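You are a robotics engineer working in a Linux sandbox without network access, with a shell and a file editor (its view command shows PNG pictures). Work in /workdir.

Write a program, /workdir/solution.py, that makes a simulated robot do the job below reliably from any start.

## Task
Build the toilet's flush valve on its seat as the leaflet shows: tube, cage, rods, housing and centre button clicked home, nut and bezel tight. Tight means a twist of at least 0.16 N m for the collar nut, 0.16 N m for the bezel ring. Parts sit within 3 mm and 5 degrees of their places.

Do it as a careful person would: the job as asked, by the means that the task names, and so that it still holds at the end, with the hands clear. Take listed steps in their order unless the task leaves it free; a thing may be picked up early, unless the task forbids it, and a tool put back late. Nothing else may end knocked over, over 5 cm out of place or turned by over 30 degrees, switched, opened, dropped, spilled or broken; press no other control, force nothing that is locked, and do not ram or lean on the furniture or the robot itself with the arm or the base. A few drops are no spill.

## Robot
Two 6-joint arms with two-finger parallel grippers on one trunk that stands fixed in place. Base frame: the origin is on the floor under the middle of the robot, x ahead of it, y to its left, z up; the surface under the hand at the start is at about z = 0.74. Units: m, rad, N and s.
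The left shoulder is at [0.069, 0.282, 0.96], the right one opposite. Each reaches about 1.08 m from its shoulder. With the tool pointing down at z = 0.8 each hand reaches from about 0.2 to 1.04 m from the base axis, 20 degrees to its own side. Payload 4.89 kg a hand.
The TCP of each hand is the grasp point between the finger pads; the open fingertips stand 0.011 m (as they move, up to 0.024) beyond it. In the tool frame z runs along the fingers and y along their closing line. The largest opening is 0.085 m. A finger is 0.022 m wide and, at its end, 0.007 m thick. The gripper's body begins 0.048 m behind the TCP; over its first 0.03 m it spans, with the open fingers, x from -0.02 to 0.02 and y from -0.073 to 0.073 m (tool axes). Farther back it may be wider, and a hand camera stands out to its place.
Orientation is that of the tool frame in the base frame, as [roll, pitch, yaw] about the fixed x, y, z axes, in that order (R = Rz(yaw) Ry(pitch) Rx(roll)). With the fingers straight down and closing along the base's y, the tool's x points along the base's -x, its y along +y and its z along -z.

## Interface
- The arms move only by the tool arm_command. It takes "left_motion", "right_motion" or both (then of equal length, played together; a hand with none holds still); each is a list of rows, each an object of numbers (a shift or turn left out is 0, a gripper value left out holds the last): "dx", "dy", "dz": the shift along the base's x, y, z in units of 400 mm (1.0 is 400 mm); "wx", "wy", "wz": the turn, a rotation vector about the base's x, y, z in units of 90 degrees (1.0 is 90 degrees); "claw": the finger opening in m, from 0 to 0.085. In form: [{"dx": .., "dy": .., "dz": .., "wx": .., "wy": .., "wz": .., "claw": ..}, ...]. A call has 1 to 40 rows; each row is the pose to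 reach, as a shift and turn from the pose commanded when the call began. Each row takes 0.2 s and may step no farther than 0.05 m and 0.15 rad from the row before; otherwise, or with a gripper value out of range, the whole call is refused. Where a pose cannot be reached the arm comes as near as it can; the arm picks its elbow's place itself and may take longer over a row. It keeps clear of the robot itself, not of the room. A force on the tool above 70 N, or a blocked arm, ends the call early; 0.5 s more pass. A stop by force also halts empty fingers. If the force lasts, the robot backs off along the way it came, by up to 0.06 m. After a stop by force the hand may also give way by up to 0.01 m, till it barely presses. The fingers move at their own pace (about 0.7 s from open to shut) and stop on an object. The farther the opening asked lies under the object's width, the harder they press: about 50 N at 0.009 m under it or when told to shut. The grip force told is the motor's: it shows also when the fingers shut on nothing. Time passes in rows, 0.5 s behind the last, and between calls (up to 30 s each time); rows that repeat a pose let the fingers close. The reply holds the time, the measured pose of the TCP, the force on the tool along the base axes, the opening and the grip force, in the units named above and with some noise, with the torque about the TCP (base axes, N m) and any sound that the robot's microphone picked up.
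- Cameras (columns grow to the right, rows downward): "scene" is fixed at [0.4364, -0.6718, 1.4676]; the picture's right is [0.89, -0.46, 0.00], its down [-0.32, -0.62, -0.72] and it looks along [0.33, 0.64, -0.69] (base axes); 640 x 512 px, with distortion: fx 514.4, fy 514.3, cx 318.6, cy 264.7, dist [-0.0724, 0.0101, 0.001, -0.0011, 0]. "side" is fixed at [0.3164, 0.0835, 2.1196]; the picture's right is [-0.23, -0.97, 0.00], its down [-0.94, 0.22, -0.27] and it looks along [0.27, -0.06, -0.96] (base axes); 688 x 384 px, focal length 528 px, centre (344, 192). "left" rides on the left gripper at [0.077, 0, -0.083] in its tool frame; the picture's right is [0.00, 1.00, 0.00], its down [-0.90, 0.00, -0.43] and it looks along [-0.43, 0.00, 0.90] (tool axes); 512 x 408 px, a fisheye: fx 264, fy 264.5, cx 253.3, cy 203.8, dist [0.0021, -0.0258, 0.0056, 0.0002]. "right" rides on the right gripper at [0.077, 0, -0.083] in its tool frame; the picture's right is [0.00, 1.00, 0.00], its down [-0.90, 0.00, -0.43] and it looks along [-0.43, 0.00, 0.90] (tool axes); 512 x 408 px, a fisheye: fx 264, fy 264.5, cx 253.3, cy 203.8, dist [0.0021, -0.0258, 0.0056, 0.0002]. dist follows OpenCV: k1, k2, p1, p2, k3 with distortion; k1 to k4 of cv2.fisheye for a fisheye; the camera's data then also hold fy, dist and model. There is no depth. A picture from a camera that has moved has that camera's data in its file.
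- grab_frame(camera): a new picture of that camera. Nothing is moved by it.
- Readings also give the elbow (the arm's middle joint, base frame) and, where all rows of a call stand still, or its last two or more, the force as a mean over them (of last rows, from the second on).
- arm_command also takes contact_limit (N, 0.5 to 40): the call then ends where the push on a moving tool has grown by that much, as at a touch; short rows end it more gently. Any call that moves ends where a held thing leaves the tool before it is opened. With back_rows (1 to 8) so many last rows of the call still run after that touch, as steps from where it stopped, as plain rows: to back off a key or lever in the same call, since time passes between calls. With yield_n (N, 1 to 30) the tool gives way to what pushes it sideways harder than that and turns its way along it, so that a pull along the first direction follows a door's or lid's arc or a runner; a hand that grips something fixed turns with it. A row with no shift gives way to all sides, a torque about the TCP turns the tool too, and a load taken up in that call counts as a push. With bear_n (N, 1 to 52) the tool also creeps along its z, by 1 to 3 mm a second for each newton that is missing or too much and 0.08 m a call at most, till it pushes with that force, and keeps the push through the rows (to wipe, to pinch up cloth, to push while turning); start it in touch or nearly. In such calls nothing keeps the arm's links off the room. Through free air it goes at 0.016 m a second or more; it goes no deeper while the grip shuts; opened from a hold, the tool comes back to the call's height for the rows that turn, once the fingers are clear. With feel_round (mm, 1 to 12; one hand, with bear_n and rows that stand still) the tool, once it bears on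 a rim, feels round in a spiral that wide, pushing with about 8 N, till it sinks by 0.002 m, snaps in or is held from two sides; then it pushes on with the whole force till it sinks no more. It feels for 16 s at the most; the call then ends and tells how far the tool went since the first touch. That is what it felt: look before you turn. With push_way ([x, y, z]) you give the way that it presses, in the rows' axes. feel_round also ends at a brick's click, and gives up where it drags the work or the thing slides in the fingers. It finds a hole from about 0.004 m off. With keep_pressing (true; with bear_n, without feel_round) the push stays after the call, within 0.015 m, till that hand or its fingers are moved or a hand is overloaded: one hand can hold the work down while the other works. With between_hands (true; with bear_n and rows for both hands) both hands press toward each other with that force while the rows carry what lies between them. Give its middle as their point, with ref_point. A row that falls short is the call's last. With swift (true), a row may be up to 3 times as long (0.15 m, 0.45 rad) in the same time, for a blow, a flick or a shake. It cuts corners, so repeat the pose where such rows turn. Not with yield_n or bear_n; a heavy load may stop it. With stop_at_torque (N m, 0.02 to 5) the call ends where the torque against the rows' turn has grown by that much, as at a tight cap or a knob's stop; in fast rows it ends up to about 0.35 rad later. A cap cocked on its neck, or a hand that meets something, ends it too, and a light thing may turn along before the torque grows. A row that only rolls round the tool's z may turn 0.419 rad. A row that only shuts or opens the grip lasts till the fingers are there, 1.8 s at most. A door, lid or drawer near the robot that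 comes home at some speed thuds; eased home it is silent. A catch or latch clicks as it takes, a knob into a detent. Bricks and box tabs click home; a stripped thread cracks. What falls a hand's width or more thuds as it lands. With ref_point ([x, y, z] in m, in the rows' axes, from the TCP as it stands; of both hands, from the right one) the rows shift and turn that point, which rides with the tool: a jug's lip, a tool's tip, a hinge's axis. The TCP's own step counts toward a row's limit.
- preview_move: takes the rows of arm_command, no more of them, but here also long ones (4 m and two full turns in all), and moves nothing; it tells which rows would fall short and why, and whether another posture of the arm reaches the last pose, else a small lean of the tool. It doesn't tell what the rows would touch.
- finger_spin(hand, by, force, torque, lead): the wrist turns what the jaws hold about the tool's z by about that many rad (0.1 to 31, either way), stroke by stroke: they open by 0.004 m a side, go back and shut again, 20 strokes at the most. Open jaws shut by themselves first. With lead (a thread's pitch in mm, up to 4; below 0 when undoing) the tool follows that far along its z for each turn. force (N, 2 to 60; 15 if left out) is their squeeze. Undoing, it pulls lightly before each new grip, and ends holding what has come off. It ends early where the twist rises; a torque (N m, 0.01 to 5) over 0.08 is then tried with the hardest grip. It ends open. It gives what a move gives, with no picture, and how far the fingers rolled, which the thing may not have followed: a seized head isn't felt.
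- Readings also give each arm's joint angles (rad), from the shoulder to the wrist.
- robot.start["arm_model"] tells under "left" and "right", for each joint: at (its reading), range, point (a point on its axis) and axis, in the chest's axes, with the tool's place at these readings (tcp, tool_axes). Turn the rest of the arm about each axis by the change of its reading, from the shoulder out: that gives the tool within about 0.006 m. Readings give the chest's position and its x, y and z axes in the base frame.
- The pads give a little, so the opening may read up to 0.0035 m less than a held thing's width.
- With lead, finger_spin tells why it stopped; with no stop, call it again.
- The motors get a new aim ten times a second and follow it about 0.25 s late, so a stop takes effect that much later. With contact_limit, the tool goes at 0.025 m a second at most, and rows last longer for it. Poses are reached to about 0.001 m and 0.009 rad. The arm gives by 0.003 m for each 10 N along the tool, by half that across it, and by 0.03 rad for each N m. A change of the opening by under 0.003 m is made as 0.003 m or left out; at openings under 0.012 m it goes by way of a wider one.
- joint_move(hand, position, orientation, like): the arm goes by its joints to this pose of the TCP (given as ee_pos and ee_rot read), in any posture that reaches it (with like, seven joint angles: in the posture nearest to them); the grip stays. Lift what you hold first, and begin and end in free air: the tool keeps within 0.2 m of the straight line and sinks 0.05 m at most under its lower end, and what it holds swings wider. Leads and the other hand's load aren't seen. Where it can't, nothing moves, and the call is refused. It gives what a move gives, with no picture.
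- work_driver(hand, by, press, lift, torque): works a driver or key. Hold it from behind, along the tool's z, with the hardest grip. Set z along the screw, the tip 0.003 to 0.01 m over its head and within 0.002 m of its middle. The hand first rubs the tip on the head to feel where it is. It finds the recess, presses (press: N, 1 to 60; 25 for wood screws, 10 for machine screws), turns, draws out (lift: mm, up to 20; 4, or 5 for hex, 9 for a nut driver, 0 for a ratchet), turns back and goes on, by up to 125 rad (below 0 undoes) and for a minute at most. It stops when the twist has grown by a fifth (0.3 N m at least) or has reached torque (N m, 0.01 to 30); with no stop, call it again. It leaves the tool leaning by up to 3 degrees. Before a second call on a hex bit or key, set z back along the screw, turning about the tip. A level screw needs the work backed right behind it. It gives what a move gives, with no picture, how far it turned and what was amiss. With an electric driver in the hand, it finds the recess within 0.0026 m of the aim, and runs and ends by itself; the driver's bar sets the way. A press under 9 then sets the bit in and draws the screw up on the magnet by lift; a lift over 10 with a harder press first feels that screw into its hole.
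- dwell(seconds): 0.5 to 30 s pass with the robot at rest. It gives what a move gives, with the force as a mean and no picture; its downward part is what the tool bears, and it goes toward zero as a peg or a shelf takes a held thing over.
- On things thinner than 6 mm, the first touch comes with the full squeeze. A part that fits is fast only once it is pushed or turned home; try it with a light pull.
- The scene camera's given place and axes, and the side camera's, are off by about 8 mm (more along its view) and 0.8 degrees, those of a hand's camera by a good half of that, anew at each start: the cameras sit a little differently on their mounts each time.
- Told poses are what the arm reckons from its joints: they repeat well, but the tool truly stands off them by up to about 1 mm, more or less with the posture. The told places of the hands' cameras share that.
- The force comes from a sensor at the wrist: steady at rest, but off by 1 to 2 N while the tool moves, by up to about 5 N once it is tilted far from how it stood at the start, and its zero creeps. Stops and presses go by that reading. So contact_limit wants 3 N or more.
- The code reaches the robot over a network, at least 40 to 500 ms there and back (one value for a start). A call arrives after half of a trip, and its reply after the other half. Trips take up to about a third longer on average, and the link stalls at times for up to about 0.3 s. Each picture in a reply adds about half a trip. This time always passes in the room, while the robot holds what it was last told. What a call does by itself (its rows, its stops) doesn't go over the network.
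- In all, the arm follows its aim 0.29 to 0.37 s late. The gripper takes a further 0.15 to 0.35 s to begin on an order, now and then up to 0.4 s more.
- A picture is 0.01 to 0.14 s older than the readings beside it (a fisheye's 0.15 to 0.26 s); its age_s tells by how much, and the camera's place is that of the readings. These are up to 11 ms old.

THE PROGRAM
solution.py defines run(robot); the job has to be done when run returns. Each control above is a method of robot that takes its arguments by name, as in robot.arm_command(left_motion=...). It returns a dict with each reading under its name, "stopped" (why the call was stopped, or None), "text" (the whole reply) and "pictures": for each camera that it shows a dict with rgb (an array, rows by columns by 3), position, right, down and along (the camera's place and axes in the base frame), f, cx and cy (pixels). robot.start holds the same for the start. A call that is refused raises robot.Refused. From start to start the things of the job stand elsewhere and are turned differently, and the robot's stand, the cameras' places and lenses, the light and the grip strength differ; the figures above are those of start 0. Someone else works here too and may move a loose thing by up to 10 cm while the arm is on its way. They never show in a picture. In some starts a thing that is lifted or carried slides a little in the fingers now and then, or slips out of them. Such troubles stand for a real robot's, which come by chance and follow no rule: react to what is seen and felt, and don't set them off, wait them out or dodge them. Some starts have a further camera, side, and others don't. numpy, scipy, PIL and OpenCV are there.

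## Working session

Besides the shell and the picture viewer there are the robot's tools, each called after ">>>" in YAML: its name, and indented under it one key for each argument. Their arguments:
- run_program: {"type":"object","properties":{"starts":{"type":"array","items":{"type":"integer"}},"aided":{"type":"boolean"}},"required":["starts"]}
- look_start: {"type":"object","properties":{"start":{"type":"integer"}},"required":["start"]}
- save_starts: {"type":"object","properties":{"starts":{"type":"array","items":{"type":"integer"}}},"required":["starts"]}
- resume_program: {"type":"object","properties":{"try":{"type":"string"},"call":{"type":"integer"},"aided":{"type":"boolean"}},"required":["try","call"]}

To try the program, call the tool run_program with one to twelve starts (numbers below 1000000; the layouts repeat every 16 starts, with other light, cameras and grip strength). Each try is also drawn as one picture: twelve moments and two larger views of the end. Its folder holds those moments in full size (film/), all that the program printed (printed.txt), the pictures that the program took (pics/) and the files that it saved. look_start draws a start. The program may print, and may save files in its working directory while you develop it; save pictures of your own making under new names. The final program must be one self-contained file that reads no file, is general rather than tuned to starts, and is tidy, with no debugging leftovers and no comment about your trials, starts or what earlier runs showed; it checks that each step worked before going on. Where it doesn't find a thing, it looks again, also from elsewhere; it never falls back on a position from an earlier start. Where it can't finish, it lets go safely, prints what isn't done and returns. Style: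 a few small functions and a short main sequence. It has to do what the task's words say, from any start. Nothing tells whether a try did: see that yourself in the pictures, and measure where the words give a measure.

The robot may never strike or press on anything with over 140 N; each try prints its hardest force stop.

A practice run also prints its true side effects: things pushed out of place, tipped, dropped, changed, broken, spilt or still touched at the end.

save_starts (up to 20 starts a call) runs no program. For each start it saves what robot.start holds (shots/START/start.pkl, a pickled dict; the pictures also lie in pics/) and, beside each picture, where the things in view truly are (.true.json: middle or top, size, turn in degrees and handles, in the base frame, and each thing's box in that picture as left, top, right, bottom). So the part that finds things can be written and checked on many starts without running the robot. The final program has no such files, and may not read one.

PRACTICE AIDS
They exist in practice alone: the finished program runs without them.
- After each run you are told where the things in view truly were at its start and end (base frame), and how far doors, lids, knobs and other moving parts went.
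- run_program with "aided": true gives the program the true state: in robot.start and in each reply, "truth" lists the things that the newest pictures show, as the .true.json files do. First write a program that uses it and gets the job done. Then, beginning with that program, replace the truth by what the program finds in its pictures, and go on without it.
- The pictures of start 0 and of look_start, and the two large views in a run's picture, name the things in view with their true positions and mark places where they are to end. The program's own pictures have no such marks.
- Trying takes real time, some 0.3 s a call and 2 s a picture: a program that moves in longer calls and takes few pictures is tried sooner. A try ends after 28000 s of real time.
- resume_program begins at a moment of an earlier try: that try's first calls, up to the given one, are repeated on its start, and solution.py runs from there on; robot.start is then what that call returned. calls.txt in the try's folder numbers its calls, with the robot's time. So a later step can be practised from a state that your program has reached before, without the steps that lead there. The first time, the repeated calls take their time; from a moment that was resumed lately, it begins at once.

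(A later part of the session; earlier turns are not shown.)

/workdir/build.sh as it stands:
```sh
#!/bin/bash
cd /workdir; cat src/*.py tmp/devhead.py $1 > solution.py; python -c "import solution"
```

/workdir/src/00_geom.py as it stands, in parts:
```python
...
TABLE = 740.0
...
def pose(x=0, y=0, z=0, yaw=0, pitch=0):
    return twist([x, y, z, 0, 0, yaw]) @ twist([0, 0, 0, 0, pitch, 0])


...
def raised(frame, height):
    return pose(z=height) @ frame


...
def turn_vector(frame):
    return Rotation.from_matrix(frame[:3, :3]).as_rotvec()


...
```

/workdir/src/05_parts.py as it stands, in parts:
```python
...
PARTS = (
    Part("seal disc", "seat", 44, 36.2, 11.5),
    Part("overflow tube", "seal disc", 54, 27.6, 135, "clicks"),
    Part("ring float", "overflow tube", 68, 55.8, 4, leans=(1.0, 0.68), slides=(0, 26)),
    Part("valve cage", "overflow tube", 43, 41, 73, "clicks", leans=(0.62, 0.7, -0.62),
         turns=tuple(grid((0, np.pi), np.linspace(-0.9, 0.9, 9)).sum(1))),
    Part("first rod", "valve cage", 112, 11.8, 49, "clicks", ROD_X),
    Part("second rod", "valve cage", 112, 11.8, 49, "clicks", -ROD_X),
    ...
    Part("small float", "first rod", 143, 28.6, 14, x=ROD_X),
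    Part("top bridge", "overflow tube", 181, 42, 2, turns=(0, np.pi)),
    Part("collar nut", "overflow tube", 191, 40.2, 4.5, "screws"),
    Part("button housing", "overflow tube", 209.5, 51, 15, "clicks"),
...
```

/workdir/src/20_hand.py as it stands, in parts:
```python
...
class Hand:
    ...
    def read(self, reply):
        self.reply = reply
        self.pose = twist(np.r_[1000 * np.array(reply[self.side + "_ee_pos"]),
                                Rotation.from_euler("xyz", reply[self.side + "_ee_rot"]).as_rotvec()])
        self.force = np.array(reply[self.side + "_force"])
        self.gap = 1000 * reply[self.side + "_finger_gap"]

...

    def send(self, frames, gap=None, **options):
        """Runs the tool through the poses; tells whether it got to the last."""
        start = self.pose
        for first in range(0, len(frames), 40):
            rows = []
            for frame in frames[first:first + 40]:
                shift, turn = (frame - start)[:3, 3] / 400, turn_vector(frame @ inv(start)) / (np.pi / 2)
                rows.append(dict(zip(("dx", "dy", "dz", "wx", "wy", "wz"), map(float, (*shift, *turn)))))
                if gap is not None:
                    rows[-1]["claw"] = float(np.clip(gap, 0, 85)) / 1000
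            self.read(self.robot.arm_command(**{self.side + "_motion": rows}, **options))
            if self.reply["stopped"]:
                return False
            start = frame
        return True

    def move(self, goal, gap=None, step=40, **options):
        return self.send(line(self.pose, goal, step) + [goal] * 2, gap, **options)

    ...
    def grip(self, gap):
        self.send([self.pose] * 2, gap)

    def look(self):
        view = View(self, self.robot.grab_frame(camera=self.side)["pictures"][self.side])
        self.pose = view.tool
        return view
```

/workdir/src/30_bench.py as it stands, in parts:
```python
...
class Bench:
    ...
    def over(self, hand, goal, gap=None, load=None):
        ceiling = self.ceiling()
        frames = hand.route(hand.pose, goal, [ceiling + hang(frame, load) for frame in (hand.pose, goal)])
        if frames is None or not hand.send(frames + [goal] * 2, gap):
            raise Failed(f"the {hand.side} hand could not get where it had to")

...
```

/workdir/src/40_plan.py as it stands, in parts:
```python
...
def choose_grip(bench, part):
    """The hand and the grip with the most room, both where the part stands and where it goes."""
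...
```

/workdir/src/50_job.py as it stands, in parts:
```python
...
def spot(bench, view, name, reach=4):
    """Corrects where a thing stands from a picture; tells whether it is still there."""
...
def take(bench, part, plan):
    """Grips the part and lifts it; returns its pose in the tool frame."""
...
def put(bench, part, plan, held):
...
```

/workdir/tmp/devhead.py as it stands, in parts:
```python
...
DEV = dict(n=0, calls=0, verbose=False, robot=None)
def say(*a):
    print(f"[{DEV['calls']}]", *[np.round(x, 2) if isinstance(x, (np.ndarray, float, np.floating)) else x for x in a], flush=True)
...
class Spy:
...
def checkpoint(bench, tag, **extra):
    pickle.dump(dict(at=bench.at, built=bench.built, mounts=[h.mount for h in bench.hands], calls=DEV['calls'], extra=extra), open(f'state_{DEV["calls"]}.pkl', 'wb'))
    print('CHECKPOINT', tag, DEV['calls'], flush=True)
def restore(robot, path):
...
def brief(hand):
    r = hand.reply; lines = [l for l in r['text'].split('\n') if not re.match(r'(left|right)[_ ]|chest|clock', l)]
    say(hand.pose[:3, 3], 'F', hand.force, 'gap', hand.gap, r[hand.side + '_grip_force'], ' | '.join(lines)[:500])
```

```bash
cd /workdir && cat src/40_plan.py src/50_job.py tmp/devhead.py tmp/main1.py
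```

```text
# ---------------------------------------------------------------- choosing a grip

AMPLE = 6       # more room than this round the hand is no better
LOOK = 50       # a part is looked at from this far over its grip
HOVER = 18      # and its place from this far over its first touch
SPARE = 12      # the fingers open this much wider than a part


@dataclass
class Plan:
    hand: Hand
    grip: np.ndarray    # the tool's pose in the part's frame
    pick: float         # turn of the grip about the part's axis where it stands
    place: float        # and where it goes
    slide: float        # how far over its home it is let go


def grip_pose(part, lean, shift):
    """The tool in the part's frame, with the lowest corner of the pads at the part's floor."""
    tip = tool_pose(shift - 8 * np.sin(lean), 0, part.floor + 11 * abs(np.sin(lean)), 0, lean)
    return tip @ pose(z=-fingertip(part.width))


def room(hand, tool, gap, solids):
    """The least distance from the hand and its arm to the solids; below 0 if it would touch the table."""
    if tool[2, 3] - hang(tool, None, round(gap)) < TABLE + 1:
        return -AMPLE
    bones = hand.bones(tool)
    return min([spacing(whole_hand(round(gap)), tool, solids)]
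               + [shape.distance(apply(inv(frame), bones), 70) - 58 for shape, frame in solids])


def merit(hand, tool, gap, solids, ceiling):
    """How well the hand can go straight down to this pose; below 0 it cannot."""
    if not hand.reaches([tool]):
        return -99
    column = [raised(tool, height) for height in np.linspace(0, max(ceiling + 40 - tool[2, 3], 0), 5)[1:]]
    drawn = [near for far, near in zip(column, hand.drawn_in(column)) if norm(far - near) > 1]
    return min([AMPLE, room(hand, tool, gap, solids)] + [room(hand, near, gap, solids) - 5 for near in drawn])


def awkward(hand, tool):
    """A small cost for a camera that is not on the robot's side or a wrist that is turned far."""
    _, axis, end = hand.wrist(tool)
    return 0.5 * (1 + tool[:3, 0] @ axis / norm(axis)) + max(norm(end - hand.base) - 740, 0) / 60


def best_turn(hand, frame, grip, turns, gap, solids, ceiling, point, hover):
    """The best of the turns of a grip about a part's axis, as (worth, room, turn).

    From hover above it, the camera should see the point.
    """
    best = (-99, -99, 0)
    tools = [(frame @ pose(yaw=turn) @ grip, turn) for turn in turns]
    for cost, turn, tool in sorted(((awkward(hand, tool), turn, tool) for tool, turn in tools), key=lambda entry: entry[0]):
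        if AMPLE - cost > best[0]:
            clear = merit(hand, tool, gap, solids, ceiling)
            sight = np.linspace(point, (raised(tool, hover) @ CAMERA)[:3, 3], 30)[5:]
            cost += 4 - min([4] + [shape.distance(apply(inv(at), sight)) / 3 for shape, at in solids])
            best = max(best, (clear - cost, clear, turn))
    return best


def choose_grip(bench, part):
    """The hand and the grip with the most room, both where the part stands and where it goes."""
    frame, home, solids, ceiling = bench.at[part.name], bench.home(part), bench.solids(part.name), bench.ceiling()
    every = np.arange(24) * np.pi / 12
    options = [(4 * abs(lean - part.leans[0]) + 0.5 * (shift != -4 * bool(part.x)) + slide / 20
                + 0.3 * (hand.sign * (frame - home)[1, 3] < 0), hand, grip_pose(part, lean, shift), slide)
               for hand, lean, shift, slide in itertools.product(bench.hands, part.leans, (0, 4, -4), part.slides)]
    best, plan = 0, None
    for cost, hand, grip, slide in sorted(options, key=lambda option: option[0]):
        if 2 * AMPLE - cost > best:
            worth, clear, pick = best_turn(hand, frame, grip, part.turns or every, part.width + SPARE, solids, ceiling,
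                                           apply(frame, np.array([[0, 0, part.shape.height]]))[0], LOOK)
            if clear > 0.5 and worth + AMPLE - cost > best:
                places = (pick, pick + np.pi) if part.turns else every
                more, clear, place = best_turn(hand, raised(home, slide), grip, places, part.width + 6, solids, ceiling,
                                               raised(home, part.way)[:3, 3], part.way + HOVER - slide)
                if clear > 0.5 and worth + more - cost > best:
                    best, plan = worth + more - cost, Plan(hand, grip, pick, place, slide)
    return plan


# ---------------------------------------------------------------- taking a part

def spot(bench, view, name, reach=4):
    """Corrects where a thing stands from a picture; tells whether it is still there."""
    shape, frame, others = SHAPES[name], bench.at[name], bench.solids(name)
    turns = name in TWO_ENDED or frame[2, 2] < 0.5
    pivot = level(frame @ pose(z=shape.height / 2))
    frame = search(view, shape, frame, {0: (reach, 0.8), 1: (reach, 0.8), 5: (0.06 * turns, 0.03)}, pivot, others)
    frame = refine([view], shape, frame, (1.5, 1.5, 0.1, 0, 0, 0.03 * turns), pivot, others)
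    fit = quality([view], shape, frame, others)
    note("spot", name, view, [(shape, frame)], others, fit=fit, moved=(frame - bench.at[name])[:3, 3])
    if fit > 0.22:
        bench.at[name] = frame
    return fit > 0.22


def take(bench, part, plan):
    """Grips the part and lifts it; returns its pose in the tool frame."""
    hand, grip = plan.hand, pose(yaw=plan.pick) @ plan.grip
    bench.travel(hand, raised(bench.at[part.name] @ grip, LOOK), part.width + SPARE)
    if not spot(bench, hand.look(), part.name):
        raise Failed(f"the {part.name} is not where it was")
    if not hand.creep(bench.at[part.name] @ grip):
        raise Failed(f"something is in the way of the {part.name}")
    hand.grip(part.width - (9 if part.joint == "clicks" else 5))
    if abs(hand.gap - part.width + 1) > 3:
        raise Failed(f"the {part.name} was not gripped")
    frame = bench.at.pop(part.name)
    ways = [pose()] + [pose(6 * np.cos(turn), 6 * np.sin(turn)) for turn in np.arange(8) * np.pi / 4]
    solids = [solid for solid in bench.solids("holder") if solid[0].boxes]
    aside = max(ways, key=lambda way: min([3] + [spacing(part.shape, way @ raised(frame, height), solids) for height in (8, 16, 24)]))
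    hand.send(line(hand.pose, aside @ raised(hand.pose, 2), 3) + line(aside @ raised(hand.pose, 2), aside @ raised(hand.pose, 25), 8))
    return inv(grip)


# ---------------------------------------------------------------- putting it in place

def see_held(view, part, held, others):
    """The part's pose in the tool frame, as the picture shows it."""
    pivot = view.tool @ pose(z=fingertip(part.width) - 10)
    frame = refine([view], part.shape, view.tool @ held, (1, 0.7, 1, 0.004, 0.02, 0), pivot, others)
    if part.name == "valve cage":
        frame = refine([view], part.shape, frame, (0, 0, 0, 0, 0, 0.02), None, others)
    fit = quality([view], part.shape, frame, others)
    new = inv(view.tool) @ frame
    note("held", part.name, view, [(part.shape, frame)], others, fit=fit, moved=(new - held)[:3, 3], tilt=turn_vector(new @ inv(held)))
    return new


def see_place(bench, view, part, held):
    """The pose of the part's mate, as the picture shows it."""
    shape, frame = SHAPES[part.mate], bench.at[part.mate]
    others = bench.solids(part.mate) + [(part.shape, view.tool @ held)]
    pivot = level(frame @ pose(part.x - (part.mate in ("first rod", "second rod")) * part.x, 0, shape.height))
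    new = refine([view], shape, frame, (1, 1, 0.1, 0.005, 0.005, 0.005 * (part.mate in TWO_ENDED)), pivot, others)
    seat = refine([view], SEAT, bench.at["seat"], (1, 1, 0.1, 0, 0, 0.003), None, bench.solids("seat") + others[-1:])
    note("mate", part.mate, view, [(shape, new)], others, fit=quality([view], shape, new, others),
         moved=(new @ inv(frame) @ pivot - pivot)[:3, 3], tilt=turn_vector(new @ inv(frame)), seat=(seat - bench.at["seat"])[:3, 3])
    return new @ inv(frame)


def put(bench, part, plan, held):
    hand, home = plan.hand, bench.home(part) @ pose(yaw=plan.place - plan.pick)
    bench.travel(hand, raised(home, part.way + HOVER) @ inv(held), load=(part.shape, held))
    view = hand.look()
    held = see_held(view, part, held, bench.solids())
    entry = raised(home, part.way)
    shift = (see_place(bench, view, part, held) @ entry - entry)[:3, 3] * (1, 1, 0)
    entry, home = pose(*shift) @ entry, pose(*shift) @ home
    hand.move(raised(entry, 4) @ inv(held), step=6)
    view = hand.look()
    held = see_held(view, part, held, bench.solids())
    see_place(bench, view, part, held)
    hand.creep(raised(home, plan.slide - 6) @ inv(held), step=3)
    say("down", (hand.pose @ held - home)[:3, 3], hand.force)
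    return home, held


# ---- development only
import pickle, os, json, time
np.set_printoptions(suppress=True, precision=2, linewidth=200)
DEV = dict(n=0, calls=0, verbose=False, robot=None)
def say(*a):
    print(f"[{DEV['calls']}]", *[np.round(x, 2) if isinstance(x, (np.ndarray, float, np.floating)) else x for x in a], flush=True)
def note(kind, name, view, items, others=(), **info):
    DEV['n'] += 1
    if 'tilt' in info: info['tilt'] = np.round(1000 * info['tilt'])
    print(f"[{DEV['calls']}] #{DEV['n']} {kind} {name}", *[f"{k}={np.round(v, 2)}" for k, v in info.items()], flush=True)
    os.makedirs('notes', exist_ok=True)
    names = {id(s): n for n, s in SHAPES.items()}
    pickle.dump(dict(kind=kind, name=name, lens=view.lens, side=view.hand.side, mount=view.hand.mount, fingers=view.fingers.boxes,
                     items=[((s.rings, s.boxes, s.marks), f) for s, f in items], others=[((s.rings, s.boxes, s.marks), f) for s, f in others], info=info),
                open(f"notes/{DEV['n']:03d}.pkl", 'wb'))
class Spy:
    def __init__(self, robot): self._r = robot; self.start = robot.start; self.Refused = robot.Refused
    def __getattr__(self, name):
        def call(**kw):
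            DEV['calls'] += 1
            r = getattr(self._r, name)(**kw)
            opts = {k: v for k, v in kw.items() if not k.endswith('_motion')}
            with open('replies.txt', 'a') as f: f.write(f"=== {DEV['calls']} {name} {opts}\n{r['text']}\n")
            DEV['last'] = r
            return r
        return call
def checkpoint(bench, tag, **extra):
    pickle.dump(dict(at=bench.at, built=bench.built, mounts=[h.mount for h in bench.hands], calls=DEV['calls'], extra=extra), open(f'state_{DEV["calls"]}.pkl', 'wb'))
    print('CHECKPOINT', tag, DEV['calls'], flush=True)
def restore(robot, path):
    st = pickle.load(open(path, 'rb'))
    run_dir = os.path.dirname(path); start = int(run_dir.split('start')[-1]) % 16
    if 'arm_model' not in robot.start or 'left_ee_pos' not in robot.start:
        first = pickle.load(open(f'/workdir/shots/{start}/start.pkl', 'rb'))
        robot.start = {**first, **robot.dwell(seconds=0.5)}
    bench = Bench(robot); bench.at, bench.built = st['at'], st['built']
    for h, m in zip(bench.hands, st['mounts']): h.mount = m
    DEV['calls'] += st['calls']
    return bench, st['extra']
def brief(hand):
    r = hand.reply; lines = [l for l in r['text'].split('\n') if not re.match(r'(left|right)[_ ]|chest|clock', l)]
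    say(hand.pose[:3, 3], 'F', hand.force, 'gap', hand.gap, r[hand.side + '_grip_force'], ' | '.join(lines)[:500])

def run(robot):
    robot = Spy(robot)
    print([k for k in robot.start])
    bench, _ = restore(robot, '/workdir/runs/009_start4/state_113.pkl')
    for part in PARTS[:4]: bench.at[part.name] = bench.home(part)
    for part in PARTS[4:11]:
        plan = choose_grip(bench, part)
        hand = plan.hand
        say(part.name, hand.side)
        held = take(bench, part, plan); brief(hand)
        home, held = put(bench, part, plan, held); brief(hand)
        checkpoint(bench, 'down ' + part.name, home=home, held=held, side=hand.side)
        if part.joint == 'clicks':
            for force in (10, 15, 20, 25, 30, 35):
                hand.send([hand.pose] * 5, bear_n=force, push_way=[0, 0, -1]); brief(hand)
                say('foot', (hand.pose @ held - home)[:3, 3])
                if 'snap' in hand.reply['text']: break
        if part.joint == 'screws':
            for k in range(3):
                hand.read(robot.finger_spin(hand=hand.side, by=3.14, lead=2, force=20, torque=0.2)); brief(hand)
        hand.grip(part.width + 7); brief(hand)
        bench.at[part.name] = bench.home(part)
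        hand.move(raised(hand.pose, 40), step=10)
        spot(bench, hand.look(), part.name)
        checkpoint(bench, 'done ' + part.name)
    for hand in bench.hands: bench.over(hand, hand.rest, 85)
```

```bash
cd /workdir && python - <<'E'
import re
p='src/20_hand.py'; s=open(p).read()
s=s.replace('''    def send(self, frames, gap=None, **options):
        """Runs the tool through the poses; tells whether it got to the last."""
        start = self.pose
        for first in range(0, len(frames), 40):
            rows = []
            for frame in frames[first:first + 40]:
                shift, turn = (frame - start)[:3, 3] / 400, turn_vector(frame @ inv(start)) / (np.pi / 2)
                rows.append(dict(zip(("dx", "dy", "dz", "wx", "wy", "wz"), map(float, (*shift, *turn)))))
                if gap is not None:
''','''    def send(self, frames, gap=None, wait=0, **options):
        """Runs the tool through the poses, the fingers going to gap after wait of them; tells whether it got to the last."""
        start = self.pose
        for first in range(0, len(frames), 40):
            rows = []
            for index, frame in enumerate(frames[first:first + 40], first):
                shift, turn = (frame - start)[:3, 3] / 400, turn_vector(frame @ inv(start)) / (np.pi / 2)
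                rows.append(dict(zip(("dx", "dy", "dz", "wx", "wy", "wz"), map(float, (*shift, *turn)))))
                if gap is not None and index >= wait:
''')
open(p,'w').write(s)
p='src/30_bench.py'; s=open(p).read()
s=s.replace('''        if frames is None or not hand.send(frames + [goal] * 2, gap):''','''        if frames is None or not hand.send(frames + [goal] * 2, gap, 1 + np.argmax([frame[2, 3] > ceiling + 20 for frame in frames])):''')
open(p,'w').write(s)
E
./build.sh tmp/main1.py && grep -n "^113\|^112\|^114" runs/009_start4/calls.txt | cut -c1-200
```

```text
112:112 346.8 s arm_command
113:113 346.9 s grab_frame
114:114 354.6 s arm_command
```

>>> resume_program:
  try: "009_start4"
  call: 113

```text
start 4: the program crashed; ended at 443 s after 39 calls; force stops 0; side effects: none; picture: runs/011_start4/film.png
truly, at the start (base frame, m): seal disc middle [0.787, 0.125, 0.752], turned 27.0 degrees; ring float middle [0.475, 0.111, 0.755], turned 146.0 degrees; stop collar middle [0.808, 0.391, 0.748], turned 38.0 degrees; small float middle [0.807, 0.271, 0.756], turned 175.0 degrees; slider weight middle [0.505, 0.372, 0.751], turned -139.0 degrees; top bridge middle [0.798, -0.066, 0.745], turned -175.0 degrees; ring button middle [0.483, -0.125, 0.754], turned -109.0 degrees; overflow tube middle [0.618, 0.386, 0.83], turned -61.0 degrees; valve cage middle [0.492, 0.238, 0.786], turned -2.0 degrees; guide rod middle [0.642, 0.344, 0.787], turned -61.0 degrees; guide rod middle [0.662, 0.308, 0.787], turned -61.0 degrees; collar nut middle [0.724, -0.311, 0.746], turned -117.0 degrees; button housing middle [0.556, -0.173, 0.756], turned 96.0 degrees; centre button middle [0.506, -0.041, 0.75], turned 79.0 degrees; bezel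 ring middle [0.723, -0.171, 0.747], turned 113.0 degrees; parts holder middle [0.639, 0.35, 0.751], turned -61.0 degrees
truly, at the end (base frame, m): seal disc middle [0.621, 0.05, 0.796], turned 28.0 degrees; ring float middle [0.621, 0.05, 0.823], turned -95.0 degrees; stop collar middle [0.808, 0.391, 0.748], turned 38.0 degrees; small float middle [0.807, 0.271, 0.756], turned 175.0 degrees; slider weight middle [0.422, 0.342, 0.751], turned -124.0 degrees; top bridge middle [0.798, -0.066, 0.745], turned -175.0 degrees; ring button middle [0.483, -0.125, 0.754], turned -109.0 degrees; overflow tube middle [0.621, 0.05, 0.878], turned -90.0 degrees; valve cage middle [0.62, 0.05, 0.829], turned -90.0 degrees; guide rod middle [0.62, 0.013, 0.899], turned 15.0 degrees; guide rod middle [0.62, 0.087, 0.899], turned -105.0 degrees; collar nut middle [0.724, -0.311, 0.746], turned -117.0 degrees; button housing middle [0.556, -0.173, 0.756], turned 96.0 degrees; centre button middle [0.506, -0.041, 0.75], turned 79.0 degrees; bezel ring middle [0.723, -0.171, 0.747], turned 113.0 degrees; parts holder middle [0.639, 0.35, 0.751], turned -61.0 degrees
gap 12.1 36.7 heard: snap
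[127] foot [ 1.11 -0.36  5.79]
[128] [618.6  91.9 931.2] F [-0.3  0.4  0.1] gap 18.3 0.1 
[130] #6 spot first rod fit=0.55 moved=[ 0.87 -3.54  0.  ]
CHECKPOINT done first rod 130
[130] second rod left
[132] #7 spot second rod fit=0.41 moved=[-0.85  1.16  0.  ]
[135] [637.  344.8 844.9] F [ 0.   0.4 -0.8] gap 12.1 35.7 
[137] #8 held second rod fit=0.32 moved=[-0.09  0.59 -0.49] tilt=[1. 5. 0.]
[137] #9 mate valve cage fit=0.46 moved=[-1.11 -1.18  0.01] tilt=[ 0. -2. -1.] seat=[-0.53 -0.64 -0.01]
[139] #10 held second rod fit=0.26 moved=[0.06 0.13 0.02] tilt=[2. 2. 0.]
[139] #11 mate valve cage fit=0.44 moved=[-1.1  -1.03  0.01] tilt=[-1. -3. -2.] seat=[-0.51 -0.49 -0.01]
[140] down [ 0.04 -0.09 14.28] [-0.3  0.9 -0.2]
[140] [618.3   8.1 939. ] F [-0.3  0.9 -0.2] gap 12.1 35.2 stopped in row 10 (left hand): the force on the tool changed by as much as was asked; the commanded pose now lies on the row's line, as far along as the tool got
CHECKPOINT down second rod 140
[141] [618.3   8.  939.1] F [-1.7  1.6 10.1] gap 12.1 35.4 
[141] foot [ 0.28 -0.11 14.39]
[142] [618.3   7.9 939. ] F [-2.5  2.2 14.4] gap 12.1 35.3 
[142] foot [ 0.28 -0.21 14.29]
[143] [618.6   8.  931.4] F [-3.8  3.5 19.5] gap 12.1 34.9 heard: snap
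[143] foot [ 0.3  -0.33  6.68]
[144] [618.5   8.2 931.5] F [ 0.1  0.5 -0.1] gap 18.3 0.1 
[146] #12 spot second rod fit=0.48 moved=[-0.78  2.46  0.  ]
CHECKPOINT done second rod 146
[146] slider weight left
[148] #13 spot slider weight fit=0.5 moved=[-0.58  0.53  0.01]
[151] [500.4 371.7 797.8] F [ 0.   0.5 -1.1] gap 28.5 28.3 
Traceback (most recent call last):
  File "solution.py", line 1006, in run
    home, held = put(bench, part, plan, held); brief(hand)
                 ~~~^^^^^^^^^^^^^^^^^^^^^^^^^
  File "solution.py", line 938, in put
    bench.travel(hand, raised(home, part.way + HOVER) @ inv(held), load=(part.shape, held))
    ~~~~~~~~~~~~^^^^^^^^^^^^^^^^^^^^^^^^^^^^^^^^^^^^^^^^^^^^^^^^^^^^^^^^^^^^^^^^^^^^^^^^^^^
  File "solution.py", line 736, in travel
    self.over(hand, goal, gap, load)
    ~~~~~~~~~^^^^^^^^^^^^^^^^^^^^^^^
  File "solution.py", line 742, in over
    raise Failed(f"the {hand.side} hand could not get where it had to")
<run_path>.Failed: the left hand could not get where it had to
```

```bash
cd /workdir && cat runs/011_start4/printed.txt | cut -c1-260 | head -40; tail -32 runs/011_start4/replies.txt | cut -c1-400
```

```text
['stopped', 'text', 'clock', 'left_ee_pos', 'left_ee_rot', 'left_force', 'left_wrist_torque', 'left_finger_gap', 'left_grip_force', 'left_joint angles', 'left_elbow', 'right_ee_pos', 'right_ee_rot', 'right_force', 'right_wrist_torque', 'right_finger_gap', 'rig
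[113] first rod left
[115] #1 spot first rod fit=0.41 moved=[-0.88  1.36 -0.  ]
[118] [657.9 311.1 845.1] F [ 0.4  0.4 -0.2] gap 12.1 36.8 
[120] #2 held first rod fit=0.37 moved=[-1.77  0.26 -0.14] tilt=[  4. -21.  -0.]
[120] #3 mate valve cage fit=0.46 moved=[-0.25  0.04  0.01] tilt=[ 1.  1. -1.] seat=[-0.74 -0.5  -0.01]
[122] #4 held first rod fit=0.33 moved=[-0.07  0.04  0.27] tilt=[2. 0. 0.]
[122] #5 mate valve cage fit=0.44 moved=[-0.48  0.4   0.02] tilt=[ 2.  1. -3.] seat=[-0.76 -0.38 -0.01]
[123] down [ 0.5  -0.27  7.26] [0.  0.5 1. ]
[123] [618.5  91.7 932.7] F [0.  0.5 1. ] gap 12.1 37.2 stopped in row 13 (left hand): the force on the tool changed by as much as was asked; the commanded pose now lies on the row's line, as far along as the tool got
CHECKPOINT down first rod 123
[124] [618.8  91.6 932.5] F [-1.   1.1 11.3] gap 12.1 36.8 
[124] foot [ 1.05 -0.45  7.07]
[125] [618.9  91.8 932.5] F [-1.   0.4 14.7] gap 12.1 37.4 
[125] foot [ 1.28 -0.45  7.09]
[126] [618.9  91.9 932.4] F [-1.7  0.4 19.3] gap 12.1 37.5 
[126] foot [ 1.32 -0.49  7.  ]
[127] [618.8  91.9 931.2] F [-4.5  3.1 25.7] gap 12.1 36.7 heard: snap
[127] foot [ 1.11 -0.36  5.79]
[128] [618.6  91.9 931.2] F [-0.3  0.4  0.1] gap 18.3 0.1 
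[130] #6 spot first rod fit=0.55 moved=[ 0.87 -3.54  0.  ]
CHECKPOINT done first rod 130
[130] second rod left
[132] #7 spot second rod fit=0.41 moved=[-0.85  1.16  0.  ]
[135] [637.  344.8 844.9] F [ 0.   0.4 -0.8] gap 12.1 35.7 
[137] #8 held second rod fit=0.32 moved=[-0.09  0.59 -0.49] tilt=[1. 5. 0.]
[137] #9 mate valve cage fit=0.46 moved=[-1.11 -1.18  0.01] tilt=[ 0. -2. -1.] seat=[-0.53 -0.64 -0.01]
[139] #10 held second rod fit=0.26 moved=[0.06 0.13 0.02] tilt=[2. 2. 0.]
[139] #11 mate valve cage fit=0.44 moved=[-1.1  -1.03  0.01] tilt=[-1. -3. -2.] seat=[-0.51 -0.49 -0.01]
[140] down [ 0.04 -0.09 14.28] [-0.3  0.9 -0.2]
[140] [618.3   8.1 939. ] F [-0.3  0.9 -0.2] gap 12.1 35.2 stopped in row 10 (left hand): the force on the tool changed by as much as was asked; the commanded pose now lies on the row's line, as far along as the tool got
CHECKPOINT down second rod 140
[141] [618.3   8.  939.1] F [-1.7  1.6 10.1] gap 12.1 35.4 
[141] foot [ 0.28 -0.11 14.39]
[142] [618.3   7.9 939. ] F [-2.5  2.2 14.4] gap 12.1 35.3 
[142] foot [ 0.28 -0.21 14.29]
[143] [618.6   8.  931.4] F [-3.8  3.5 19.5] gap 12.1 34.9 heard: snap
[143] foot [ 0.3  -0.33  6.68]
[144] [618.5   8.2 931.5] F [ 0.1  0.5 -0.1] gap 18.3 0.1 
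[146] #12 spot second rod fit=0.48 moved=[-0.78  2.46  0.  ]
right_force: [-0.9, -0.4, 0.8]
right_wrist_torque: [0.05, -0.14, -0.01]
right_finger_gap: 0.085
right_grip_force: 0.1
right_joint angles: [-0.548, -0.272, 0.0, 1.965, 1.693, 1.567, -0.55]
right_elbow: [-0.0341, -0.3539, 1.3688]
left joints allow a turn about the tool's z of: [2.967, -2.967]
chest position: [0.0001, 0.0001, 0.96]
chest axes: [[1.0, 0.0, 0.0], [0.0, 1.0, 0.0], [0.0, 0.0, 1.0]]
=== 152 arm_command {}
clock: 443.3
left_ee_pos: [0.4994, 0.3719, 0.9999]
left_ee_rot: [3.14, 0.007, -2.882]
left_force: [-0.1, 0.5, 0.1]
left_wrist_torque: [-0.03, -0.02, -0.02]
left_finger_gap: 0.023
left_grip_force: 0.0
left_joint angles: [-0.197, -0.108, 0.0, 2.047, 1.946, 1.573, 0.063]
left_elbow: [0.0159, 0.4041, 1.3832]
right_ee_pos: [0.4497, -0.5003, 1.0799]
right_ee_rot: [3.14, 0.002, -3.14]
right_force: [-1.1, -0.2, 0.7]
right_wrist_torque: [0.02, -0.15, -0.01]
right_finger_gap: 0.085
right_grip_force: 0.1
right_joint angles: [-0.548, -0.272, 0.0, 1.965, 1.693, 1.569, -0.548]
right_elbow: [-0.0341, -0.3539, 1.3688]
left joints allow a turn about the tool's z of: [2.967, -2.967]
chest position: [-0.0, 0.0001, 0.96]
chest axes: [[1.0, 0.0, 0.0001], [0.0, 1.0, 0.0], [-0.0001, 0.0, 1.0]]
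heard: thud
stopped in row 9 (left hand): the held thing left the tool; the commanded pose is now the measured one
```

View /workdir/runs/011_start4/film.png

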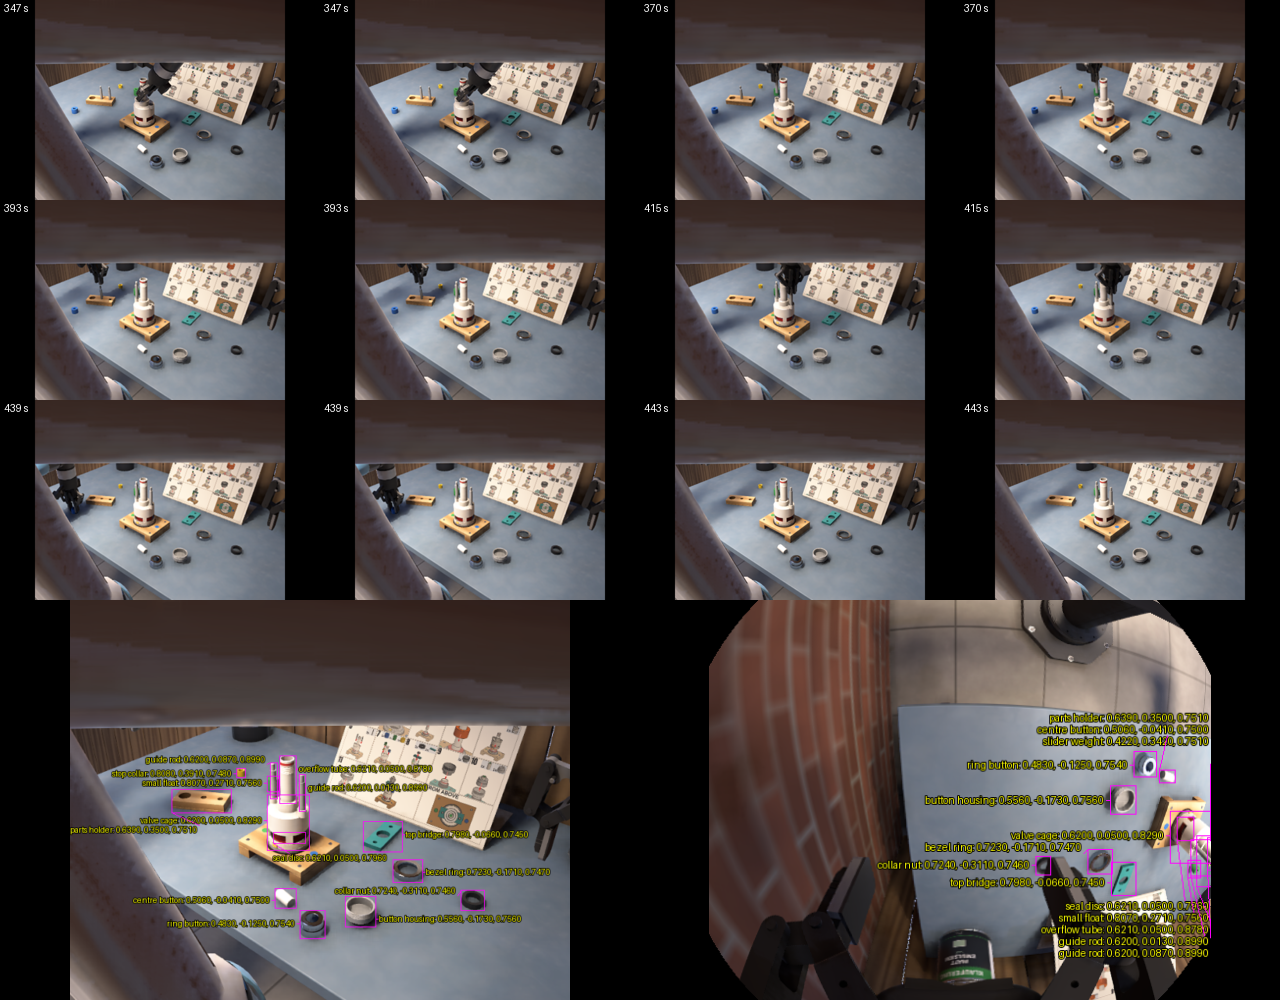

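```bash
cd /workdir && cat tmp/notes.py dev.py && python tmp/notes.py runs/011_start4 1 2 4 5 6 10 12 13
```

```text
import sys; sys.path.insert(0,'/workdir')
from dev import *
def load(run,n):
    d=pickle.load(open(glob.glob(f'/workdir/runs/{run}*/notes/{int(n):03d}.pkl')[0],'rb'))
    h=FakeHand(d['side']); h.mount=d['mount']; v=S.View(h,d['lens']); v.fingers=S.Shape(boxes=d['fingers'])
    mk=lambda L:[(S.Shape(*s),f) for s,f in L]
    return d,v,mk(d['items']),mk(d['others'])
if __name__=='__main__':
    ims=[]; run=sys.argv[1]
    for n in sys.argv[2:]:
        if '_' in n: run=n; continue
        d,v,items,others=load(run,n)
        sh,fr=items[0]; e=v.outline(sh,fr,others)
        half=60
        if len(e): at=v.pixels(S.apply(fr,e[:,:3])); half=int(np.clip((at.max(0)-at.min(0)).max()/2+20,45,200))
        im=cv2.resize(overlay(v,items,max(1,round(190/half)),half,others),(380,380),interpolation=cv2.INTER_AREA)
        cv2.putText(im,f"{n} {d['kind']} {d['name']}",(3,14),0,.5,(0,255,255),1); ims.append(im)
    sheet(ims,min(4,len(ims)),'/workdir/tmp/a.png')
"""offline helpers"""
import glob, pickle, json, time, types, sys
def build(parts=None):
    src=''.join(open(f).read() for f in sorted(glob.glob('/workdir/src/*.py')))
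    m=types.ModuleType('sol'); sys.modules['sol']=m; exec(compile(src,'sol','exec'),m.__dict__); return m
S=build()
import numpy as np, cv2
class FakeHand:
    def __init__(s,side): s.side=side; s.mount=np.eye(4); s.gap=85
def overview(i):
    hands={s:FakeHand(s) for s in('left','right')}
    log=pickle.load(open(glob.glob(f'/workdir/runs/00[67]_start{i}/overview.pkl')[0],'rb'))
    return hands,[S.View(hands[s],p) for s,g,p in log]
def truth(i):
    seen={}
    for f in glob.glob(f'/workdir/shots/{i}/pics/*.true.json'):
        for t in json.load(open(f))['things']: seen[(t['name'],tuple(t['centre']))]=t
    return list(seen.values())
def sheet(ims,n,f):
    ims=list(ims)
    while len(ims)%n: ims.append(np.zeros_like(ims[0]))
    cv2.imwrite(f,np.vstack([np.hstack(ims[i:i+n]) for i in range(0,len(ims),n)]))
def overlay(view,items,scale=2,crop=None,others=()):
    """items: (shape,pose); crop: half size in px round the first item"""
    im=cv2.resize(view.rgb.astype(np.uint8)[...,::-1],None,fx=scale,fy=scale,interpolation=cv2.INTER_CUBIC)
    c=None
    for k,(sh,fr) in enumerate(items):
        e=view.outline(sh,fr,[o for j,o in enumerate(items) if j!=k]+list(others))
        if len(e)==0: continue
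        at=view.pixels(S.apply(fr,e[:,:3]))
        if c is None: c=(at.min(0)+at.max(0))/2
        for p in at: cv2.circle(im,tuple(int(v) for v in np.rint(((p+.5)*scale-.5)*16)),12,[(0,0,255),(255,0,255),(0,255,255),(255,255,0)][k%4],-1,cv2.LINE_AA,4)
    if crop:
        if c is None: c=np.array([256,204])
        im=cv2.getRectSubPix(im,(2*crop*scale,2*crop*scale),tuple(float(round(v)) for v in c*scale))
    return im
_cal={}
def survey(i,run='0*'):
    """calibrated survey views of a collecting run"""
    f=sorted(glob.glob(f'/workdir/runs/{run}_start{i}/overview.pkl'))[-1]
    log=pickle.load(open(f,'rb'))
    hands={s:FakeHand(s) for s in('left','right')}
    V=[(t,S.View(hands[s],p)) for t,s,g,p in log]
    cf=f.replace('overview.pkl','cal.pkl')
    try: m,seat=pickle.load(open(cf,'rb'))
    except FileNotFoundError:
        seat0=max(S.Survey([V[0][1]]).sightings('seat',np.eye(4)),key=lambda e:e[0])[1]
        for s in hands: seat=S.calibrate([v for t,v in V if v.hand.side==s],seat0)
        m={s:hands[s].mount for s in hands}; pickle.dump((m,seat),open(cf,'wb'))
    for s in hands: hands[s].mount=m[s]
    return hands,seat,V
def truthd(i):
    return {t['name']:t for t in truth(i)}
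def fake_bench(i):
    r=types.SimpleNamespace(start=pickle.load(open(f'/workdir/shots/{i}/start.pkl','rb')))
    return S.Bench(r)
SEATS={0:(720,-50),1:(570,100),2:(620,0),3:(670,100),4:(620,50),5:(620,-50),6:(670,100),7:(720,50),8:(520,50),9:(720,-50),10:(620,-100),11:(570,-50),12:(670,-100),13:(670,-50),14:(720,0),15:(570,0)}Traceback (most recent call last):
  File "/workdir/tmp/notes.py", line 12, in <module>
    d,v,items,others=load(run,n)
                     ~~~~^^^^^^^
  File "/workdir/tmp/notes.py", line 4, in load
    d=pickle.load(open(glob.glob(f'/workdir/runs/{run}*/notes/{int(n):03d}.pkl')[0],'rb'))
                       ~~~~~~~~~~~~~~~~~~~~~~~~~~~~~~~~~~~~~~~~~~~~~~~~~~~~~~~~~^^^
IndexError: list index out of range
```

```bash
cd /workdir && python tmp/notes.py 011_start4 1 2 4 5 6 10 12 13
```

```text
(no output)
```

View /workdir/tmp/a.png

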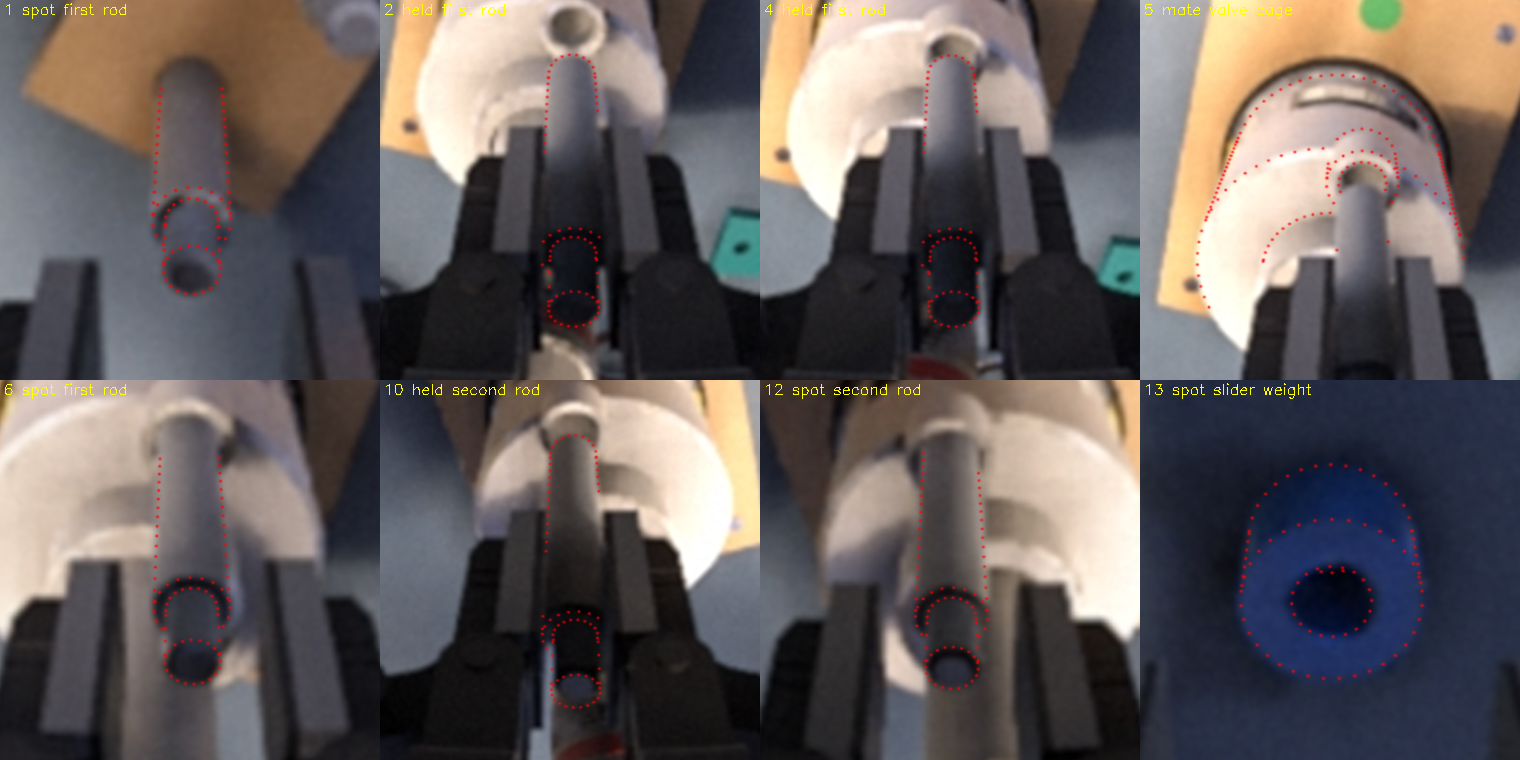

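```bash
cd /workdir && sed -i 's/"valve cage", 112,/"valve cage", 118,/; s/"overflow tube", 181,/"overflow tube", 187,/; s/"overflow tube", 191,/"overflow tube", 197,/' src/05_parts.py && cat > tmp/main1.py <<'E'

def run(robot):
    robot = Spy(robot)
    bench, _ = restore(robot, '/workdir/runs/011_start4/state_146.pkl')
    DEV['calls'] = 152
    for part in PARTS[:6]: bench.at[part.name] = bench.home(part)
    bench.at['slider weight'] = pose(422, 342, TABLE)
    for part in PARTS[6:11]:
        plan = choose_grip(bench, part)
        hand = plan.hand
        say(part.name, hand.side)
        held = take(bench, part, plan); brief(hand)
        home, held = put(bench, part, plan, held); brief(hand)
        checkpoint(bench, 'down ' + part.name, home=home, held=held, side=hand.side)
        if part.joint == 'clicks':
            for force in (10, 15, 20, 25, 30, 35):
                hand.send([hand.pose] * 5, bear_n=force, push_way=[0, 0, -1]); brief(hand)
                say('foot', (hand.pose @ held - home)[:3, 3])
                if 'snap' in hand.reply['text']: break
        if part.joint == 'screws':
            for k in range(4):
                hand.read(robot.finger_spin(hand=hand.side, by=6.28, lead=2, force=20, torque=0.2)); brief(hand)
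                say('foot', (hand.pose @ held - home)[:3, 3])
        hand.grip(part.width + 7); brief(hand)
        bench.at[part.name] = bench.home(part)
        hand.move(raised(hand.pose, 40), step=10)
        spot(bench, hand.look(), part.name)
        bench.at[part.name] = bench.home(part)
        checkpoint(bench, 'done ' + part.name)
    for hand in bench.hands: bench.over(hand, hand.rest, 85)
E
./build.sh tmp/main1.py; tail -3 runs/011_start4/calls.txt
```

```text
150 438.6 s arm_command
151 441.1 s arm_command
152 443.3 s arm_command
```

>>> resume_program:
  try: "011_start4"
  call: 152

```text
start 4: the program crashed; ended at 465 s after 4 calls; force stops 0; side effects: none; picture: runs/012_start4/film.png
truly, at the start (base frame, m): seal disc middle [0.787, 0.125, 0.752], turned 27.0 degrees; ring float middle [0.475, 0.111, 0.755], turned 146.0 degrees; stop collar middle [0.808, 0.391, 0.748], turned 38.0 degrees; small float middle [0.807, 0.271, 0.756], turned 175.0 degrees; slider weight middle [0.505, 0.372, 0.751], turned -139.0 degrees; top bridge middle [0.798, -0.066, 0.745], turned -175.0 degrees; ring button middle [0.483, -0.125, 0.754], turned -109.0 degrees; overflow tube middle [0.618, 0.386, 0.83], turned -61.0 degrees; valve cage middle [0.492, 0.238, 0.786], turned -2.0 degrees; guide rod middle [0.642, 0.344, 0.787], turned -61.0 degrees; guide rod middle [0.662, 0.308, 0.787], turned -61.0 degrees; collar nut middle [0.724, -0.311, 0.746], turned -117.0 degrees; button housing middle [0.556, -0.173, 0.756], turned 96.0 degrees; centre button middle [0.506, -0.041, 0.75], turned 79.0 degrees; bezel ring middle [0.723, -0.171, 0.747], turned 113.0 degrees; parts holder middle [0.639, 0.35, 0.751], turned -61.0 degrees
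truly, at the end (base frame, m): seal disc middle [0.621, 0.05, 0.796], turned 28.0 degrees; stop collar middle [0.808, 0.391, 0.748], turned 38.0 degrees; small float middle [0.807, 0.271, 0.756], turned 175.0 degrees; slider weight middle [0.62, 0.013, 0.878], turned -73.0 degrees; top bridge middle [0.798, -0.066, 0.745], turned -175.0 degrees; ring button middle [0.483, -0.125, 0.754], turned -109.0 degrees; overflow tube middle [0.621, 0.05, 0.878], turned -90.0 degrees; valve cage middle [0.62, 0.05, 0.829], turned -90.0 degrees; guide rod middle [0.62, 0.013, 0.899], turned 15.0 degrees; guide rod middle [0.62, 0.087, 0.899], turned -105.0 degrees; collar nut middle [0.724, -0.311, 0.746], turned -117.0 degrees; button housing middle [0.556, -0.173, 0.756], turned 96.0 degrees; centre button middle [0.506, -0.041, 0.75], turned 79.0 degrees; bezel ring middle [0.723, -0.171, 0.747], turned 113.0 degrees; parts holder middle [0.639, 0.35, 0.751], turned -61.0 degrees
[152] slider weight right
[156] #1 spot slider weight fit=0.07 moved=[1.86 3.8  0.  ]
Traceback (most recent call last):
  File "solution.py", line 1006, in run
    held = take(bench, part, plan); brief(hand)
  File "solution.py", line 896, in take
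    raise Failed(f"the {part.name} is not where it was")
<run_path>.Failed: the slider weight is not where it was
```

```bash
cd /workdir && sed -i "s/DEV\['calls'\] = 152/DEV['calls'] = 156/; s/PARTS\[:6\]/PARTS[:7]/; /pose(422/d; s/PARTS\[6:11\]/PARTS[7:11]/" tmp/main1.py && ./build.sh tmp/main1.py; tail -3 runs/012_start4/calls.txt
```

```text
154 463.6 s arm_command
155 465.2 s arm_command
156 465.3 s grab_frame
```

>>> resume_program:
  try: "012_start4"
  call: 156

```text
start 4: the program crashed; ended at 534 s after 21 calls; force stops 0; side effects: none; picture: runs/013_start4/film.png
truly, at the start (base frame, m): seal disc middle [0.787, 0.125, 0.752], turned 27.0 degrees; ring float middle [0.475, 0.111, 0.755], turned 146.0 degrees; stop collar middle [0.808, 0.391, 0.748], turned 38.0 degrees; small float middle [0.807, 0.271, 0.756], turned 175.0 degrees; slider weight middle [0.505, 0.372, 0.751], turned -139.0 degrees; top bridge middle [0.798, -0.066, 0.745], turned -175.0 degrees; ring button middle [0.483, -0.125, 0.754], turned -109.0 degrees; overflow tube middle [0.618, 0.386, 0.83], turned -61.0 degrees; valve cage middle [0.492, 0.238, 0.786], turned -2.0 degrees; guide rod middle [0.642, 0.344, 0.787], turned -61.0 degrees; guide rod middle [0.662, 0.308, 0.787], turned -61.0 degrees; collar nut middle [0.724, -0.311, 0.746], turned -117.0 degrees; button housing middle [0.556, -0.173, 0.756], turned 96.0 degrees; centre button middle [0.506, -0.041, 0.75], turned 79.0 degrees; bezel ring middle [0.723, -0.171, 0.747], turned 113.0 degrees; parts holder middle [0.639, 0.35, 0.751], turned -61.0 degrees
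truly, at the end (base frame, m): seal disc middle [0.621, 0.05, 0.796], turned 28.0 degrees; stop collar middle [0.62, 0.088, 0.875], turned -50.0 degrees; small float middle [0.678, 0.265, 0.764], turned -171.0 degrees; slider weight middle [0.62, 0.013, 0.878], turned -70.0 degrees; top bridge middle [0.798, -0.066, 0.745], turned -175.0 degrees; ring button middle [0.483, -0.125, 0.754], turned -109.0 degrees; overflow tube middle [0.621, 0.05, 0.878], turned -90.0 degrees; valve cage middle [0.62, 0.05, 0.829], turned -90.0 degrees; guide rod middle [0.62, 0.013, 0.899], turned 15.0 degrees; guide rod middle [0.62, 0.087, 0.899], turned -106.0 degrees; collar nut middle [0.724, -0.311, 0.746], turned -117.0 degrees; button housing middle [0.556, -0.173, 0.756], turned 96.0 degrees; centre button middle [0.506, -0.041, 0.75], turned 79.0 degrees; bezel ring middle [0.723, -0.171, 0.747], turned 113.0 degrees; parts holder middle [0.639, 0.35, 0.751], turned -61.0 degrees; leaflet middle [0.981, -0.046, 0.873], turned -89.0 degrees
[156] stop collar left
[160] #1 spot stop collar fit=0.52 moved=[-0.38  0.58  0.  ]
[163] [800.1 390.3 796.4] F [ 0.3  0.8 -0.5] gap 21.5 27.0 
[165] #2 held stop collar fit=0.34 moved=[-0.19  0.49  0.3 ] tilt=[-0.  2. -0.]
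[165] #3 mate first rod fit=0.29 moved=[-0.32  1.01 -0.01] tilt=[-1.  3. -0.] seat=[-1.06 -0.27 -0.01]
[167] #4 held stop collar fit=0.38 moved=[-0.12  0.13 -0.01] tilt=[ 0. -1. -0.]
[167] #5 mate first rod fit=0.36 moved=[-0.15  0.31 -0.  ] tilt=[ 0.  1. -0.] seat=[-0.96 -0.24 -0.01]
[168] down [ 0.31 -0.18  0.79] [-0.5  0.7  1.4]
[168] [617.3  95.8 898.8] F [-0.5  0.7  1.4] gap 21.5 27.3 heard: pop | stopped in row 40 (left hand): the force on the tool changed by as much as was asked; the commanded pose now lies on the row's line, as far along as the tool got
CHECKPOINT down stop collar 168
[169] [617.3  95.8 898.8] F [-0.2  0.6 -0.1] gap 28.9 0.1 
[171] #6 spot stop collar fit=0.51 moved=[-0.28  0.69 -0.  ]
CHECKPOINT done stop collar 171
[171] small float left
[173] #7 spot small float fit=0.48 moved=[-0.94  0.51  0.  ]
[176] [801.4 271.5 802.4] F [ 0.1  0.2 -0.2] gap 28.5 27.6 
Traceback (most recent call last):
  File "solution.py", line 1006, in run
    home, held = put(bench, part, plan, held); brief(hand)
                 ~~~^^^^^^^^^^^^^^^^^^^^^^^^^
  File "solution.py", line 938, in put
    bench.travel(hand, raised(home, part.way + HOVER) @ inv(held), load=(part.shape, held))
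    ~~~~~~~~~~~~^^^^^^^^^^^^^^^^^^^^^^^^^^^^^^^^^^^^^^^^^^^^^^^^^^^^^^^^^^^^^^^^^^^^^^^^^^^
  File "solution.py", line 736, in travel
    self.over(hand, goal, gap, load)
    ~~~~~~~~~^^^^^^^^^^^^^^^^^^^^^^^
  File "solution.py", line 742, in over
    raise Failed(f"the {hand.side} hand could not get where it had to")
<run_path>.Failed: the left hand could not get where it had to
```

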